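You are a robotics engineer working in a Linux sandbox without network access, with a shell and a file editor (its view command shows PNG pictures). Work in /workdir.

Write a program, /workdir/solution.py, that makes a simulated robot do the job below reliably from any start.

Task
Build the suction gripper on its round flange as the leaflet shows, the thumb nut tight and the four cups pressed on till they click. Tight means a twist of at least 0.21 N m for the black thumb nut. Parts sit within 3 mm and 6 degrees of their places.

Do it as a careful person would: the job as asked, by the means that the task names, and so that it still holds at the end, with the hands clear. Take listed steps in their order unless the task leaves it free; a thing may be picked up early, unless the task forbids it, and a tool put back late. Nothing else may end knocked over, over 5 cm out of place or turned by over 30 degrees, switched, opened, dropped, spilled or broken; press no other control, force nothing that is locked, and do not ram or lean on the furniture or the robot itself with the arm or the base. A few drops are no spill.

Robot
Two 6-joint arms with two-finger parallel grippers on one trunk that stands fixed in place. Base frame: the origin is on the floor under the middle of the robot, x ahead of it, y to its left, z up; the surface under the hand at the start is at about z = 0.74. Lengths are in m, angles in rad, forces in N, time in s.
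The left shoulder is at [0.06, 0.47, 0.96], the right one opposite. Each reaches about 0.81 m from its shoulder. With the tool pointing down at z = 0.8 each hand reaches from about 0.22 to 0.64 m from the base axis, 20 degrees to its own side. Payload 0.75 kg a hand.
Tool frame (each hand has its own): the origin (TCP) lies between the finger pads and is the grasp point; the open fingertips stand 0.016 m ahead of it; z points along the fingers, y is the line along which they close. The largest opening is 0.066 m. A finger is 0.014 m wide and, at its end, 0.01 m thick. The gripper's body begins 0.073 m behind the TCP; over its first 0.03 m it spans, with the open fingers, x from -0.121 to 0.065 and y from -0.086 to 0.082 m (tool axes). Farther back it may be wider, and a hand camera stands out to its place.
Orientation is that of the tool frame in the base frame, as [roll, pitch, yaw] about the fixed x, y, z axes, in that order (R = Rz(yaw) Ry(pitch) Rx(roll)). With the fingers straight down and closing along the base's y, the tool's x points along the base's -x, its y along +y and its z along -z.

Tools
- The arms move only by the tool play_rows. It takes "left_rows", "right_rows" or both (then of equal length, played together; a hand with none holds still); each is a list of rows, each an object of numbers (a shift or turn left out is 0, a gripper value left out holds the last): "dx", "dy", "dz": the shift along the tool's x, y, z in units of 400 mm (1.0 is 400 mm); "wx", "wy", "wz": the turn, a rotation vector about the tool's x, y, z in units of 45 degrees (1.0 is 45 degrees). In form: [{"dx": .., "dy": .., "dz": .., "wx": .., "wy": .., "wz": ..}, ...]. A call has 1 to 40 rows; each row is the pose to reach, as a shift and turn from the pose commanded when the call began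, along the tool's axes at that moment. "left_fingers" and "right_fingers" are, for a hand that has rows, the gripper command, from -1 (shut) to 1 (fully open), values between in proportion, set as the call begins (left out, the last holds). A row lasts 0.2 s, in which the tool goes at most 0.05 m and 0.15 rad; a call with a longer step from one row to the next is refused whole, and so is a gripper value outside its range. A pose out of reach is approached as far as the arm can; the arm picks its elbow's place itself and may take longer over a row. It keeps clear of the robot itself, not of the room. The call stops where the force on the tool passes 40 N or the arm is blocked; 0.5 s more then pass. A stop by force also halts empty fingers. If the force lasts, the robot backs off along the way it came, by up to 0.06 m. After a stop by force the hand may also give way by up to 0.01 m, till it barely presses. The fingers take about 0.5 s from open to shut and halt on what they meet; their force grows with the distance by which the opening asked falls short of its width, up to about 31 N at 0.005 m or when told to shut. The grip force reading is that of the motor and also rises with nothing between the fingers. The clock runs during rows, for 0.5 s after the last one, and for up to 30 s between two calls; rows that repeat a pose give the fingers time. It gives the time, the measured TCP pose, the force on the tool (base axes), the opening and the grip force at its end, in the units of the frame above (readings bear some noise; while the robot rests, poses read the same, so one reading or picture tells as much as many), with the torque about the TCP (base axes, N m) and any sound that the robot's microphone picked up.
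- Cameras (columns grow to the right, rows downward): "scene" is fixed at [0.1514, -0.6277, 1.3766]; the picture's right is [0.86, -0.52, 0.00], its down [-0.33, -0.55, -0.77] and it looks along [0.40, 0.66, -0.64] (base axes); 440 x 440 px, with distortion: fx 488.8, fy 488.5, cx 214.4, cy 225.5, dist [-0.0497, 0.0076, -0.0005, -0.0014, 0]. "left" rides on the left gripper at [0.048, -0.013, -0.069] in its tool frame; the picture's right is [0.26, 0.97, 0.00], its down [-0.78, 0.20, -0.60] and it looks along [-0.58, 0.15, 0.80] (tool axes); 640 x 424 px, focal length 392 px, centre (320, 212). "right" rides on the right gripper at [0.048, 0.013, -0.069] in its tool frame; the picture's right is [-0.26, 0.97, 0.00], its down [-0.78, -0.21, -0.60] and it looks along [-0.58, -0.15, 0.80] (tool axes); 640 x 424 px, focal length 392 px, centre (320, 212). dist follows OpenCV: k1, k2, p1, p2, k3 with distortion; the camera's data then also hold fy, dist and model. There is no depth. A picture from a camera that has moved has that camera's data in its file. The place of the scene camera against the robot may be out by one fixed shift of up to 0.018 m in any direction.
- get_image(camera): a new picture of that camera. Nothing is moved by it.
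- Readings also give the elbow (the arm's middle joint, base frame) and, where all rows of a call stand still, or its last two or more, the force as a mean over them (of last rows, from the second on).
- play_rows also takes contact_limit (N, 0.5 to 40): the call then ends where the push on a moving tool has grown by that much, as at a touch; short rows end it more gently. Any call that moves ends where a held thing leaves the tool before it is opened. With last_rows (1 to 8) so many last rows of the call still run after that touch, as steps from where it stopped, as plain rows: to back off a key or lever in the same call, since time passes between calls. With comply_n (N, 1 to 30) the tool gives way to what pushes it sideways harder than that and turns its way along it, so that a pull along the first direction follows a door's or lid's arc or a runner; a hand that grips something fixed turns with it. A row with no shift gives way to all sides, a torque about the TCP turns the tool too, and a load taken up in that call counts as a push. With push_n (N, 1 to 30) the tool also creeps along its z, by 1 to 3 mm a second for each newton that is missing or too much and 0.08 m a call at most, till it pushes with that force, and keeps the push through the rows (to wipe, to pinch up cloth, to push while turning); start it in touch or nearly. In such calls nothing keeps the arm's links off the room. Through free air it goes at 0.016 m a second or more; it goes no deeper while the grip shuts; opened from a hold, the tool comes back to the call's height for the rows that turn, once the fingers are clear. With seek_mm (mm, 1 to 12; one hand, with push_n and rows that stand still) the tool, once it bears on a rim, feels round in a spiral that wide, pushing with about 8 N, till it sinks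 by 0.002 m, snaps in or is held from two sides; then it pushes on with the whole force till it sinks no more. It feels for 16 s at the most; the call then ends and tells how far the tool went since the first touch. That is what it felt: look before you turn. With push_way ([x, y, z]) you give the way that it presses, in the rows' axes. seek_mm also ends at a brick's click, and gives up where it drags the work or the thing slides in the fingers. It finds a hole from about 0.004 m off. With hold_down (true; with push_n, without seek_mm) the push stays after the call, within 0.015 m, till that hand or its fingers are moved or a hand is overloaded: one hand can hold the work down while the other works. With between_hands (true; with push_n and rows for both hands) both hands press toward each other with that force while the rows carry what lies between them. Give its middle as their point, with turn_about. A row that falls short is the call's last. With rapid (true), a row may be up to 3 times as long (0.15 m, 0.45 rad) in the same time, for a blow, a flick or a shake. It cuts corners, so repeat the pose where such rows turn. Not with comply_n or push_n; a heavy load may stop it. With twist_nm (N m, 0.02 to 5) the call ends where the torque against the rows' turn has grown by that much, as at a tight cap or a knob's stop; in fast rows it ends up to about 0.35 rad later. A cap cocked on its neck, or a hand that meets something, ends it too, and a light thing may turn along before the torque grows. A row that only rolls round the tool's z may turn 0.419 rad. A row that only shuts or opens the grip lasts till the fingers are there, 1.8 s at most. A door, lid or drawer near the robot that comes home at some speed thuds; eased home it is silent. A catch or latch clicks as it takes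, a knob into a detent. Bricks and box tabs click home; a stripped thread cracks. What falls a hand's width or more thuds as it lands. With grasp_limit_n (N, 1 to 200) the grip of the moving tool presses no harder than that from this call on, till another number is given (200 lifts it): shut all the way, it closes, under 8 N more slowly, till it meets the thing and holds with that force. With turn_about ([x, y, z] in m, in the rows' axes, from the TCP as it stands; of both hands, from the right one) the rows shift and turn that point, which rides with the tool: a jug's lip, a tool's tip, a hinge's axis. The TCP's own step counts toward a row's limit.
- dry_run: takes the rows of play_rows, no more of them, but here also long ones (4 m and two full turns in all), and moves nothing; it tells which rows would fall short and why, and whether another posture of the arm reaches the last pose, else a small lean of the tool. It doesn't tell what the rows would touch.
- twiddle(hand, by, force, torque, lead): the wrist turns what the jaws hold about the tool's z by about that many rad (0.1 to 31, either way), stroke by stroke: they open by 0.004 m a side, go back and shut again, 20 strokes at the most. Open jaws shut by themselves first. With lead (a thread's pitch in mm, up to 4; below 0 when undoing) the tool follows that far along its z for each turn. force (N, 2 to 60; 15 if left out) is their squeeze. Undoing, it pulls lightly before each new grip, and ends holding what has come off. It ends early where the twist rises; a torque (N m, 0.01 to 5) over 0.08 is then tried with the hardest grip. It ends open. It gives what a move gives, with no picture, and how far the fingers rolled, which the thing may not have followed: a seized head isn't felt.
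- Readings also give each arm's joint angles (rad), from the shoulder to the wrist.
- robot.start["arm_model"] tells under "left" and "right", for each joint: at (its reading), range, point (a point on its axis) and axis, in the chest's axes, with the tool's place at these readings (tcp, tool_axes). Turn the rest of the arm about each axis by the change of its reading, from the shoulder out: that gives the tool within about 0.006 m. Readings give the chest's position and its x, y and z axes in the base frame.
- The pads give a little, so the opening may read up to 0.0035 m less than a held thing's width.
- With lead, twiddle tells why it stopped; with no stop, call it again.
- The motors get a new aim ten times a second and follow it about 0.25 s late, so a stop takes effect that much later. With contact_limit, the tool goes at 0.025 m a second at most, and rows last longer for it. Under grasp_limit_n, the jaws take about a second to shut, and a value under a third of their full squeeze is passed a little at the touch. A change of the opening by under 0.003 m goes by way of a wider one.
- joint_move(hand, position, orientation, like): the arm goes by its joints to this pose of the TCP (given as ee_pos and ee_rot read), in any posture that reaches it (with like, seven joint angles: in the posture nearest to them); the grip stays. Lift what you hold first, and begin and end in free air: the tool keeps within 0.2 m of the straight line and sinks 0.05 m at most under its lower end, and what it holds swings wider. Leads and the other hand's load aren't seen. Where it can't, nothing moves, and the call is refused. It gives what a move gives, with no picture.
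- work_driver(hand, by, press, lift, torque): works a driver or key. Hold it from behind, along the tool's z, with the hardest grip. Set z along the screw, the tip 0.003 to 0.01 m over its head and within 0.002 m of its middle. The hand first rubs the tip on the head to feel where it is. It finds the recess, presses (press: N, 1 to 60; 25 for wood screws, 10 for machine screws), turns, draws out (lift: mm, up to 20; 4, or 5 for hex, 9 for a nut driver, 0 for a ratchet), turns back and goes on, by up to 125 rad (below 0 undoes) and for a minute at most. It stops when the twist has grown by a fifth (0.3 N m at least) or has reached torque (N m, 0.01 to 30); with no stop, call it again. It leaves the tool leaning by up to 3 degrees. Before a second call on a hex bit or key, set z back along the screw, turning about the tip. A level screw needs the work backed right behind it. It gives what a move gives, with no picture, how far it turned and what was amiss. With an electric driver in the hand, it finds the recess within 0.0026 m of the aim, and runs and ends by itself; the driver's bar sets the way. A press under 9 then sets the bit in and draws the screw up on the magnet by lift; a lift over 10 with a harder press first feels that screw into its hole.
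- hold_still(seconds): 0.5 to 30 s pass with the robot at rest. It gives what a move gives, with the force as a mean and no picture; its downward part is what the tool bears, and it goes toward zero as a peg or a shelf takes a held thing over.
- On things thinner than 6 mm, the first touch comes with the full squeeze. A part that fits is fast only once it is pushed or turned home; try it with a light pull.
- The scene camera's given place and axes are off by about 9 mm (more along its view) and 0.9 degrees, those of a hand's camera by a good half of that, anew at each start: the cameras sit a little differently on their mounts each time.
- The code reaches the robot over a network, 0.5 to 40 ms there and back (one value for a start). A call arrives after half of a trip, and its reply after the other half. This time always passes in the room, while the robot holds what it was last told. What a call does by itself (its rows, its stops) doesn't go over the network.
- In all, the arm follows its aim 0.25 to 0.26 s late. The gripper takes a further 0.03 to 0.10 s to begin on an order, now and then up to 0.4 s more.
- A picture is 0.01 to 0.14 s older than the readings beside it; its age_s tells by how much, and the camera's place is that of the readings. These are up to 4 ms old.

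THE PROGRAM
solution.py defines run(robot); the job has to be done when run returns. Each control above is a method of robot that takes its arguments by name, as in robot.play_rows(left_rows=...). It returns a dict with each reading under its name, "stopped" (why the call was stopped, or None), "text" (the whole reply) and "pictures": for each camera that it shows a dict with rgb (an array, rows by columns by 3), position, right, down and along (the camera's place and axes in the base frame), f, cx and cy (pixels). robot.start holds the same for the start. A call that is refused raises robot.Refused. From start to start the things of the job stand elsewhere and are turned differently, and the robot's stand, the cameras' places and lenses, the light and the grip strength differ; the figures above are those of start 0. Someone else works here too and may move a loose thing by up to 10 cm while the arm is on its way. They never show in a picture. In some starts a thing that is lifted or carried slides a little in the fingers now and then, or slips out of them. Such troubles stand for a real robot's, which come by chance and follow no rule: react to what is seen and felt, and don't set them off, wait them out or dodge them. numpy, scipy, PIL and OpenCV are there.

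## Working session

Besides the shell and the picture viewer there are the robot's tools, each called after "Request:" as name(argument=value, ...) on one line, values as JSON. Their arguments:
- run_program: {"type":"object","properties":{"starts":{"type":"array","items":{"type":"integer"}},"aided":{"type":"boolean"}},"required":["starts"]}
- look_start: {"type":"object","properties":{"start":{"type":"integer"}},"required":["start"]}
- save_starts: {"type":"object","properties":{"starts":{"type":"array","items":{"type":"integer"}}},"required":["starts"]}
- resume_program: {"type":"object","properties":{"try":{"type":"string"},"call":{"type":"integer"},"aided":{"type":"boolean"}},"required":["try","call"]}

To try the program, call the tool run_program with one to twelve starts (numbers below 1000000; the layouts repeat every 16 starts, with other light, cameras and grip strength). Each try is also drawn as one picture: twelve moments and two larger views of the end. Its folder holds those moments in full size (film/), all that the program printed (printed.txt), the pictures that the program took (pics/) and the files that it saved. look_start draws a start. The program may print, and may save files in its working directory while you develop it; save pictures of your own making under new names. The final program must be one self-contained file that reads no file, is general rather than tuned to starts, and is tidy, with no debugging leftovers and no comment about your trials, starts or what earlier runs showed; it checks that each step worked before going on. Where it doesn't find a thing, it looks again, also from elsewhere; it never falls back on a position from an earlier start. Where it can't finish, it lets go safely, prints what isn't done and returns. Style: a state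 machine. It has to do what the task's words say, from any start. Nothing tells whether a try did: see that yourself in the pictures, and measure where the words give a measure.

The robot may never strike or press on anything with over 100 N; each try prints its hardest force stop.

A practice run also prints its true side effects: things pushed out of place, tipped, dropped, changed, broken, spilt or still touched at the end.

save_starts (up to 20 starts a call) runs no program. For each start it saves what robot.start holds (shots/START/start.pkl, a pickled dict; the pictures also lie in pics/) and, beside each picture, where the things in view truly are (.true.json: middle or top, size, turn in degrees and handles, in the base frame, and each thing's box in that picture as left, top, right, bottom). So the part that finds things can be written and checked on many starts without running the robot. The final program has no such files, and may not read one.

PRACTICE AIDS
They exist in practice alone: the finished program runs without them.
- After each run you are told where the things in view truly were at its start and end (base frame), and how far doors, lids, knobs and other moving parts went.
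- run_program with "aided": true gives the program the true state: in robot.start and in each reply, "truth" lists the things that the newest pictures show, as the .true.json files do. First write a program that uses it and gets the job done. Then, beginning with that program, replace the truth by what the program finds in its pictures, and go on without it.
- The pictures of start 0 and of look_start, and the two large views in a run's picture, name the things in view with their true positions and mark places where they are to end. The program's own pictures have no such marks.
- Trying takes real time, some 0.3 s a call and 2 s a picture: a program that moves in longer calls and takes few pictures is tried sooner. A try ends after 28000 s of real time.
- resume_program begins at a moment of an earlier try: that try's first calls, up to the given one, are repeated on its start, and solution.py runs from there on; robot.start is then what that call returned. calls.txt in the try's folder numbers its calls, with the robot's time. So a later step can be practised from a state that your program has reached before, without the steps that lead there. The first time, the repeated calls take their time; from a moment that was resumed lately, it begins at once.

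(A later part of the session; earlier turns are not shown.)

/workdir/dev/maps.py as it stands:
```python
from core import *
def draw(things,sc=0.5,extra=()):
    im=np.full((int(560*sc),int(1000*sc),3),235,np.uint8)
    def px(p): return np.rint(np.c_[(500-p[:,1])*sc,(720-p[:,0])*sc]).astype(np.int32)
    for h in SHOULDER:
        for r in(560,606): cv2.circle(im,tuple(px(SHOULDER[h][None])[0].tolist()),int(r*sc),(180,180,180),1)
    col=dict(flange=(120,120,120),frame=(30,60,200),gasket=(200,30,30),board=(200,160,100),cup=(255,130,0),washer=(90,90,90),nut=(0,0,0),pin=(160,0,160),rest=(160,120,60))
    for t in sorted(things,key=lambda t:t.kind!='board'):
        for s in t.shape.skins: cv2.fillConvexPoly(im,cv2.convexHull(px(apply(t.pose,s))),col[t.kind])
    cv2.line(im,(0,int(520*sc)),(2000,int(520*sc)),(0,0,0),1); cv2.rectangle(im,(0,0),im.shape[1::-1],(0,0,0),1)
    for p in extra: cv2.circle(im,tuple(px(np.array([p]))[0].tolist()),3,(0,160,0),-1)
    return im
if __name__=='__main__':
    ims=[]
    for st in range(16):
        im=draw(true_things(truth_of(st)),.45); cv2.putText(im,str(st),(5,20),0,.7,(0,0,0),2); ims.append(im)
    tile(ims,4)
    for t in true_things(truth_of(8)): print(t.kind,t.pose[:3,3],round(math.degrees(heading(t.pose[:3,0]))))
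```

```bash
cd /workdir; cat dev/core.py; cat dev/snaps.py; cat dev/p1.py; cat dev/s1.py
```

```text
import glob,pickle,os
for _f in sorted(glob.glob('/workdir/src/[a-y]_*.py')): exec(compile(open(_f).read(),_f,'exec'),globals())
np.set_printoptions(precision=3,suppress=True,linewidth=170)
def kind_of(n):
    for k,w in(('flange','gripper flange'),('frame','cup frame'),('gasket','gasket'),('board','parts board'),('cup','suction cup'),('washer','thick washer'),('nut','thumb nut'),('pin','dowel'),('rest','rest block')):
        if w in n: return k
def true_things(tr):
    return [Thing(kind_of(t['name']),pose(rot_z(deg(t['yaw'])),[t['centre'][0]*1000,t['centre'][1]*1000,t['foot_top_z'][0]*1000])) for t in tr if kind_of(t['name'])]
def dots(im,uv,col=(255,0,255),sc=1,r=12):
    for u,v in uv:
        if abs(u)<3000 and abs(v)<3000: cv2.circle(im,(int(((u+.5)*sc-.5)*16),int(((v+.5)*sc-.5)*16)),r,col,-1,cv2.LINE_AA,4)
def tile(ims,cols=3,sc=1,out='/workdir/pics/a.png'):
    ims=list(ims)
    while len(ims)%cols: ims.append(0*ims[0])
    cv2.imwrite(out,cv2.resize(np.vstack([np.hstack(ims[i:i+cols]) for i in range(0,len(ims),cols)])[...,::-1],None,fx=sc,fy=sc,interpolation=cv2.INTER_AREA))
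def old_views(run):
    L=pickle.load(open(f'/workdir/runs/{run}/log.pkl','rb')); out=[]
    for tag,r,x in L:
        if tag.startswith('pic') and 'scene' not in tag:
            h=tag[4:]; out.append(View(r['pictures'][h],h,inverse(h,read_pose(x,h)),x[h+'_gripper_width']*1000)); out[-1].read=x
    return L,out
def camnom(h):
    s=1 if h=='left' else -1
    u,_,v=np.linalg.svd(np.array([[.2562*s,.9666,0],[-.7755,.2055*s,-.597],[-.577,.153*s,.802]]).T)
    return pose(u@v,[47.9,-12.9*s,-69.2])

RUNS={1:'007_start1',**{k:f'008_start{k}' for k in(16,19,21,22,23,26,27,28,29,30,31)}}
class Fake:
    def __init__(s,start): s.start=start
def survey_data(st):
    out,start=pickle.load(open(f'/workdir/runs/{RUNS[st]}/views.pkl','rb')); return out,start
def truth_of(st):
    d={}
    for f in glob.glob(f'/workdir/shots/{st%16}/pics/*.true.json'):
        import json; j=json.load(open(f))
        for t in (j if isinstance(j,list) else j['things']): d[t['name'],tuple(np.round(t['centre'],2))]=t
    return list(d.values())
def load_survey(st):
    out,start=survey_data(st); arms={h:Arm(Fake(start),h) for h in('left','right')}; V=[]
    for h,a in arms.items():
        W=[]
        for p,side,q,o in out:
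            if side==h and o>60:
                v=View(p,h,q,o); w=v.mat_white(); v.white=a.white=a.white if w is None else w; W.append(v)
        a.find_mount(W)
        for v in W: a.place(v)
        V+=W
    return arms,V

LOG=[None]
def log(*a):
    if LOG[0]: print(*a,file=LOG[0],flush=True)
class Counted:
    def __init__(s,robot,n=0): s.r,s.n,s.start,s.Refused=robot,n,robot.start,robot.Refused; s.f=open('replies.txt','w'); s.t=0
    def __getattr__(s,k):
        if k.startswith('__'): raise AttributeError(k)
        def call(**kw):
            r=getattr(s.r,k)(**kw); s.n+=1; s.last=r; s.t=r.get('t',s.t)
            print('#',s.n,k,{a:(len(b) if a.endswith('rows') and isinstance(b,list) else b) for a,b in kw.items()},file=s.f)
            if k!='get_image': print('  ',' | '.join(l for l in r['text'].split('\n') if not any(w in l for w in('joint angles','elbow','chest','_ee_','wrist_torque')))[:700],file=s.f)
            s.f.flush(); return r
        return call
def checkpoint(robot,state,name=None):
    import copyreg,io
    class P(pickle.Pickler):
        def persistent_id(s,o): return 'robot' if o is robot else None
    with open(f'ck_{name or robot.n}.pkl','wb') as f: P(f).dump((robot.n,state))
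    log('checkpoint',name,robot.n)
def restore(robot,path):
    class U(pickle.Unpickler):
        def persistent_load(s,p): return robot
    n,state=U(open('/workdir/runs/'+path,'rb')).load()
    if robot is not None: robot.n=n
    return state
def _vstate(s): return {k:v for k,v in s.__dict__.items() if k not in('smooth','_flow','_colours')}
def _vset(s,d): s.__dict__.update(d); s._flow,s._colours={},{}; s.smooth=cv2.GaussianBlur(np.sqrt(s.rgb.astype(np.float32)+8)*22,(0,0),0.7)
View.__getstate__=_vstate; View.__setstate__=_vset
def overlay(v,things,sc=1):
    im=cv2.resize(v.rgb,None,fx=sc,fy=sc,interpolation=cv2.INTER_CUBIC) if sc!=1 else v.rgb.copy()
    for t in filter(v.sees,things): dots(im,v.project(apply(t.pose,v.facing(t,things)[:,:3])),sc=sc)
    return im
def guarded(fn):
    def run(robot):
        LOG[0]=open('log.txt','w')
        try: fn(Counted(robot))
        except Exception as e:
            import traceback; log(traceback.format_exc()); print("ERR",repr(e)[:200])
    return run
SURVEY=[(270,320,940,-15,30),(280,360,920,-20,-45),(380,230,960,5,-95),(470,310,900,-20,30),(420,120,920,-20,30),(500,40,930,25,105),(270,30,930,-15,-15)]
def do_survey(robot):
    arms={h:Arm(robot,h) for h in('left','right')}; V=[a.view(robot.start['pictures'][h]) for h,a in arms.items()]
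    for h,s in(('left',1),('right',-1)): arms[h].jump(arms[h].facing((300,s*400,1000)))
    for h,s in(('left',1),('right',-1)):
        a=arms[h]
        for x,y,z,l,r in SURVEY: a.move(a.facing((x,s*y,z),deg(l),deg(s*r))); V.append(a.look())
        a.move(a.facing((300,s*400,1000)))
    S=Scene(arms); S.study(V); return S,V
def at_tip(R,p): return pose(R,np.asarray(p,float)-R@TIP)
def down(yaw): return rot_z(yaw)@DOWN
def state(a): return 'F %s M %s w %.1f g %.0f'%(a.force.round(1),a.torque.round(2),a.opening,a.reply[a.side+'_grip_force'])
SNAPS=[]
def snap(a,things):
    v=a.look(); SNAPS.append((v,[Thing(t.kind,t.pose.copy()) for t in things])); pickle.dump(SNAPS,open('snaps.pkl','wb')); return v

def err(a,P,pt=TIP): return (rot_z(-a.joints[0])@(apply(a.tool,pt)-apply(P,pt))).round(1)
def tail(a): return ' | '.join(l for l in a.reply['text'].split('\n') if l and not l.startswith(('t:','left_','right_','chest','left joints','right joints','stops so')))[:300]
def keep(v,things):
    import copy
    w=copy.copy(v) if 0 else View.__new__(View); w.__dict__.update(_vstate(v)); n=len(SNAPS); SNAPS.append(0); log('     [snap %d]'%n)
    os.makedirs('snaps',exist_ok=True); w.rgb=cv2.imencode('.jpg',w.rgb,[1,95])[1]; w.blind=np.packbits(w.blind)
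    pickle.dump((w.__dict__,[(t.kind,t.pose.copy()) for t in things]),open('snaps/%d.pkl'%n,'wb'))
def load_snap(run,n):
    d,th=pickle.load(open(f'/workdir/runs/{run}/snaps/{n}.pkl','rb')); d['rgb']=cv2.imdecode(d['rgb'],1); d['blind']=np.unpackbits(d['blind']).reshape(424,640)>0
    v=View.__new__(View); _vset(v,d); return v,[Thing(k,T,lean_of(T)>.05) for k,T in th]
def desc(e):
    if e.cost==math.inf: return 'none'
    sl=math.degrees(math.acos(np.clip(-e.grasp.hold[2,2],-1,1))) if e.grasp else 0
    return '%s %-6s (%d,%d) cost %.1f take %.1f lean %d open %d slant %d -> %s'%(e.arm.side[0],e.thing.kind,*e.thing.middle[:2],e.cost,e.take.cost,math.degrees(math.pi-lean_of(e.take.tool)),e.take.opening-(e.grasp.width if e.grasp else 0),sl,'seat' if e.seat else ('shove ' if not e.grasp else '')+str((e.spot.round(),round(e.tilt,1))))
from core import *
import sys
sel=[load_snap(sys.argv[1],int(k)) for k in sys.argv[2].split(',')]
raw=len(sys.argv)>5
tile([v.rgb if raw else overlay(v,t) for v,t in sel],int(sys.argv[3]),float(sys.argv[4]) if len(sys.argv)>4 else .8)
# offline: play the plan on a surveyed scene
from core import *
from maps import draw
import sys,time
def load(st):
    S,V=pickle.load(open(f'/workdir/dev/scene{st}.pkl','rb'))
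    for t in S.things: t.riders=[]
    S.map_heights(V); return S,V
def desc(e,P):
    if e.cost==math.inf: return 'none'
    sl=math.degrees(math.acos(np.clip(-e.grasp.hold[2,2],-1,1)))
    return '%s %-6s (%d,%d) cost %.1f take %.1f lean %d open %d slant %d -> %s'%(e.arm.side[0],e.thing.kind,*e.thing.middle[:2],e.cost,e.take.cost,math.degrees(math.pi-lean_of(e.take.tool)),e.take.opening-e.grasp.width,sl,'seat' if e.seat else (e.spot,round(e.tilt,1)))
if __name__=='__main__':
  ims=[]
  for st in map(int,sys.argv[1:]):
    S,V=load(st); P=Planner(S); seats=leaflet(); fl=S.all('flange')[0]; print('== start',st,st%16); t0=time.time()
    def loose(k): return [t for t in S.all(k) if t not in fl.riders]
    e=P.move_flange(fl,[t for t in S.things if t.kind in GRASPS and t is not fl]); print(desc(e,P)); ex=[]
    if e.cost<math.inf: fl.put(P.leaving(e.arm,fl,e.grasp,e.spot,0).thing)
    im=draw(S.things,.45); 
    for n in range(25):
        todo=[s for s in seats if not s.part]
        if not todo: break
        todo=[s for s in todo if s.kind==todo[0].kind]; L=loose(todo[0].kind)
        e=d=P.direct(L,todo)
        if e.cost>7:
            e=cheapest(P.relay(t,todo) for t in L); print('   direct:',desc(d,P))
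        print(desc(e,P))
        if e.cost==math.inf:
            t=L[0]; todo[0].part=t; t.put(P.seat_pose(todo[0])); fl.riders.append(t); continue
        if e.seat: e.seat.part=e.thing; e.thing.put(P.seat_pose(e.seat)); fl.riders.append(e.thing)
        else:
            T=P.leaving(e.arm,e.thing,e.grasp,e.spot,e.tilt).thing
            if e.tilt: T=resting('cup',rot_z(heading(T[:3,2]))@rot_y(deg(70)),e.spot,TABLE)
            e.thing.put(T); ex.append(e.spot)
    print('time',round(time.time()-t0)); ims.append(im)
from core import *
import sys,time
def report(S,st):
    tr=[t for t in truth_of(st) if kind_of(t['name'])]; rows=[]
    P=[]
    for th in S.things:
        c=[t for t in tr if kind_of(t['name'])==th.kind]
        if not c: rows.append((th,None)); continue
        sk=apply(th.pose,th.shape.skin); t=min(c,key=lambda t:norm(np.array(t['centre'][:2])*1000-th.middle[:2])); rows.append((th,t))
    g=[(th.middle[:2],np.array(t['centre'][:2])*1000) for th,t in rows if t and not th.tipped and norm(th.middle[:2]-np.array(t['centre'][:2])*1000)<25]
    A=np.array([a for a,b in g]);B=np.array([b for a,b in g]); M,_=cv2.estimateAffinePartial2D(A,B,method=cv2.LMEDS); sc=math.hypot(*M[:,0]); 
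    out=[]
    for th,t in rows:
        e=norm(M@np.r_[th.middle[:2],1]-np.array(t['centre'][:2])*1000) if t else -1
        out.append('%s %.2f %.1f%s'%(th.kind[:3],getattr(th,'score',0),e,' T%d/%d'%(np.degrees(lean_of(th.pose)),t['tilt']) if t and(th.tipped or t['tilt']) else ''))
    print(st,'n=%d'%len(S.things),'sc %.4f'%sc,(B-A).mean(0).round(1),'|'.join(out),flush=True)
def overlay(v,things,sc=1):
    im=cv2.resize(v.rgb,None,fx=sc,fy=sc,interpolation=cv2.INTER_CUBIC) if sc!=1 else v.rgb.copy()
    for t in filter(v.sees,things): dots(im,v.project(apply(t.pose,v.facing(t,things)[:,:3])),sc=sc)
    return im
if __name__=='__main__':
  for st in map(int,sys.argv[1:]):
    arms,V=load_survey(st)
    for a in arms.values(): a.errors[:]=0; a.certainty=np.diag(ERROR_SPREAD**-2)
    S=Scene(arms); t=time.time(); S.study(V); print('%.0fs'%(time.time()-t),end=' '); report(S,st)
  tile([overlay(v,S.things) for v in V],4,.7)
```

```bash
cd /workdir/runs; grep -n -E "roll|TIGHT|pushed|FINAL" 020_start18/log.txt | cut -c1-330; echo; sed -n '1,16p' 020_start20/log.txt; grep -n -A25 "direct none" 020_start20/log.txt | cut -c1-200 | head -60
```

```text
269:   roll True q5 -1.35 z 823.8 F [0.5 1.2 2.4] M [0.19 0.14 0.05] w 30.7 g 33 
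270:   roll True q5 -0.00 z 823.5 F [-1.   0.8  9.5] M [0.03 0.24 0.05] w 30.7 g 33 
271:   roll True q5 1.34 z 823.0 F [-3.7  5.   7.3] M [0.   0.18 0.07] w 30.7 g 33 
272:   roll True q5 2.70 z 823.0 F [-1.1  1.3  1.6] M [-0.27 -0.1   0.03] w 30.7 g 33 
279:   roll True q5 -1.35 z 823.0 F [-1.   2.2  9.8] M [0.32 0.17 0.02] w 30.6 g 33 
280:   roll True q5 -0.01 z 822.7 F [-2.9  5.4  7.7] M [-0.21  0.21  0.04] w 30.6 g 33 
281:   roll True q5 1.35 z 822.3 F [-4.5  4.9  9.8] M [0.02 0.14 0.05] w 30.6 g 32 
282:   roll True q5 2.69 z 821.7 F [-0.6  1.7  6.1] M [-0.22  0.12  0.03] w 30.6 g 33 
289:   roll True q5 -1.35 z 823.1 F [-2.2  3.1 12. ] M [0.27 0.14 0.02] w 30.1 g 33 
290:   roll True q5 -0.01 z 822.8 F [-1.6  2.3  3. ] M [-0.33  0.26  0.07] w 30.1 g 33 
291:   roll True q5 1.34 z 822.3 F [-3.1  3.6  7.1] M [-0.08  0.19  0.06] w 30.1 g 33 
292:   roll True q5 2.69 z 821.9 F [-2.3  3.4  4.5] M [-0.19  0.22  0.04] w 30.2 g 33 
299:   roll True q5 -1.36 z 822.6 F [-2.6  5.8  6.7] M [-0.03  0.    0.03] w 30.7 g 33 
300:   roll True q5 -0.01 z 822.2 F [-1.2  3.7  8.5] M [-0.04  0.26  0.07] w 30.7 g 32 
301:   roll True q5 1.34 z 821.9 F [-4.9  6.2  9.3] M [-0.05  0.09  0.04] w 30.7 g 33 
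302:   roll True q5 2.69 z 821.6 F [-1.4  0.9  6. ] M [-0.28 -0.02  0.04] w 30.4 g 32 
309:   roll True q5 -1.36 z 823.6 F [-1.   1.2  9.8] M [0.02 0.15 0.08] w 30.7 g 34 
310:   roll True q5 -0.01 z 823.2 F [-1.   2.8  7.2] M [0.04 0.34 0.03] w 30.7 g 33 
311:   roll True q5 1.35 z 822.8 F [-1.3  3.4  6.6] M [0.09 0.27 0.  ] w 30.7 g 33 
312:   roll True q5 2.69 z 822.5 F [-1.6  2.5 11.3] M [0.02 0.2  0.03] w 30.7 g 33 
319:   roll True q5 -1.36 z 822.9 F [ 0.3  0.  13.1] M [0.2  0.07 0.05] w 30.2 g 33 
320:   roll True q5 -0.01 z 822.6 F [-2.3  2.4  2.7] M [-0.3   0.21  0.07] w 30.2 g 33 
321:   roll True q5 1.34 z 822.4 F [-2.6  2.9  0.7] M [-0.3  -0.11  0.04] w 30.2 g 33 
322:   roll True q5 2.69 z 821.9 F [-1.6  4.   4.6] M [-0.21  0.24  0.04] w 30.1 g 33 
331:   roll True q5 -1.36 z 824.1 F [-0.8  2.4  8.8] M [0.21 0.09 0.03] w 30.4 g 33 
332:   roll True q5 -0.01 z 823.8 F [-5.3  6.8  9.4] M [-0.03 -0.05  0.  ] w 30.5 g 33 
333:   roll True q5 1.34 z 823.4 F [-0.3  1.4 10.5] M [0.13 0.21 0.03] w 30.5 g 32 
334:   roll True q5 2.68 z 823.3 F [-2.   2.8  9.6] M [0.12 0.15 0.1 ] w 30.4 g 33 
342:   roll False q5 -2.06 z 822.2 F [-2.1  2.2 -1.3] M [-0.05  0.16 -0.12] w 30.9 g 33 stopped in row 6 (left hand): the torque grew by the amount asked; the commanded pose is now the measured one
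349:  pushed [ 0.3  0.3 -0. ] F [-3.1  5.3 13.4] M [ 0.18  0.3  -0.01] w 30.9 g 33
350:   roll True q5 -2.23 z 822.8 F [-2.6  3.5 10.2] M [-0.01  0.05  0.35] w 31.0 g 32 
356:  TIGHT 0.35 0.29023952727038704
575:  FINAL [('pin', np.float64(0.4)), ('pin', np.float64(0.5)), ('gasket', np.float64(0.5)), ('frame', np.float64(0.3)), ('washer', inf), ('nut', np.float64(0.0)), ('cup', np.float64(0.2)), ('cup', np.float64(0.1)), ('cup', np.float64(0.6)), ('cup', np.float64(0.3))]

== survey 0 t 0
   board [ 435.  -167.8  748.7] lean 0
   flange [380.6   4.6 776.9] lean 0
   frame [509.  220.3 757.8] lean 0
   gasket [594.6 -32.5 742. ] lean 0
   cup [ 593.5 -134.   753.7] lean 0
   cup [ 620.5 -223.9  753.6] lean 0
   cup [411.1 133.7 753.6] lean 0
   cup [345.4 110.8 753.7] lean 0
   rest [321.  206.5 746.8] lean 0
   nut [ 340.8 -215.   747.6] lean 0
   washer [ 321.6 -141.7  742.2] lean 0
   pin [456.9  90.8 755. ] lean 0
   pin [ 279.1 -243.   755.1] lean 0
== choose 31 t 70
  errand l flange (380,4) cost 2.2 take 0.8 lean 7 open 16 slant 7 -> (array([285., -10.]), 0.0)
125:  direct none
126-  errand r gasket (594,-32) cost 25.1 take 4.1 lean 29 open 0 slant 0 -> shove (array([582., -44.]), 0.0)
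127-== approach 111 t 203
128-  seen True [ 0.6 -0.2  0.1] sup 0.84
129-     [snap 19]
130-  seen True [-0.1  0.   0.1] sup 0.85
131-     [snap 20]
132-== shove 116 t 216
133-    down 10 [-2.4 -0.8 -1.6] fz 0.8
134-    down 3 [-0.2 -2.1  1. ] fz 2.5
135-    down 0 [-1.3  0.7  0.3] fz 2.0
136-== find 123 t 226
137-   found gasket [605.4 -22.2 742.2] lean 0
138-     [snap 21]
139-     [snap 22]
140-     [snap 23]
141-== choose 129 t 239
142:  direct none
143-  errand none
144-== finish 129 t 239
```

```bash
cd /workdir/dev; cat maps.py; export OMP_NUM_THREADS=1 OPENBLAS_NUM_THREADS=1; python maps.py; ls ../pics | head -30
```

```text
from core import *
def draw(things,sc=0.5,extra=()):
    im=np.full((int(560*sc),int(1000*sc),3),235,np.uint8)
    def px(p): return np.rint(np.c_[(500-p[:,1])*sc,(720-p[:,0])*sc]).astype(np.int32)
    for h in SHOULDER:
        for r in(560,606): cv2.circle(im,tuple(px(SHOULDER[h][None])[0].tolist()),int(r*sc),(180,180,180),1)
    col=dict(flange=(120,120,120),frame=(30,60,200),gasket=(200,30,30),board=(200,160,100),cup=(255,130,0),washer=(90,90,90),nut=(0,0,0),pin=(160,0,160),rest=(160,120,60))
    for t in sorted(things,key=lambda t:t.kind!='board'):
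        for s in t.shape.skins: cv2.fillConvexPoly(im,cv2.convexHull(px(apply(t.pose,s))),col[t.kind])
    cv2.line(im,(0,int(520*sc)),(2000,int(520*sc)),(0,0,0),1); cv2.rectangle(im,(0,0),im.shape[1::-1],(0,0,0),1)
    for p in extra: cv2.circle(im,tuple(px(np.array([p]))[0].tolist()),3,(0,160,0),-1)
    return im
if __name__=='__main__':
    ims=[]
    for st in range(16):
        im=draw(true_things(truth_of(st)),.45); cv2.putText(im,str(st),(5,20),0,.7,(0,0,0),2); ims.append(im)
    tile(ims,4)
    for t in true_things(truth_of(8)): print(t.kind,t.pose[:3,3],round(math.degrees(heading(t.pose[:3,0]))))
flange [423.  58. 740.] -171
pin [ 341. -214.  740.] -119
pin [320. 161. 740.] 102
gasket [617. 185. 740.] 159
frame [497. 314. 740.] -103
washer [ 509. -282.  740.] -63
nut [322. 117. 740.] -120
cup [318. 281. 740.] -162
cup [ 618. -244.  740.] 179
cup [558.  28. 740.] -70
cup [544. 105. 740.] -20
rest [375. 250. 740.] -90
board [ 485. -125.  740.] -90
a.png
all_scene.png
b.png
```

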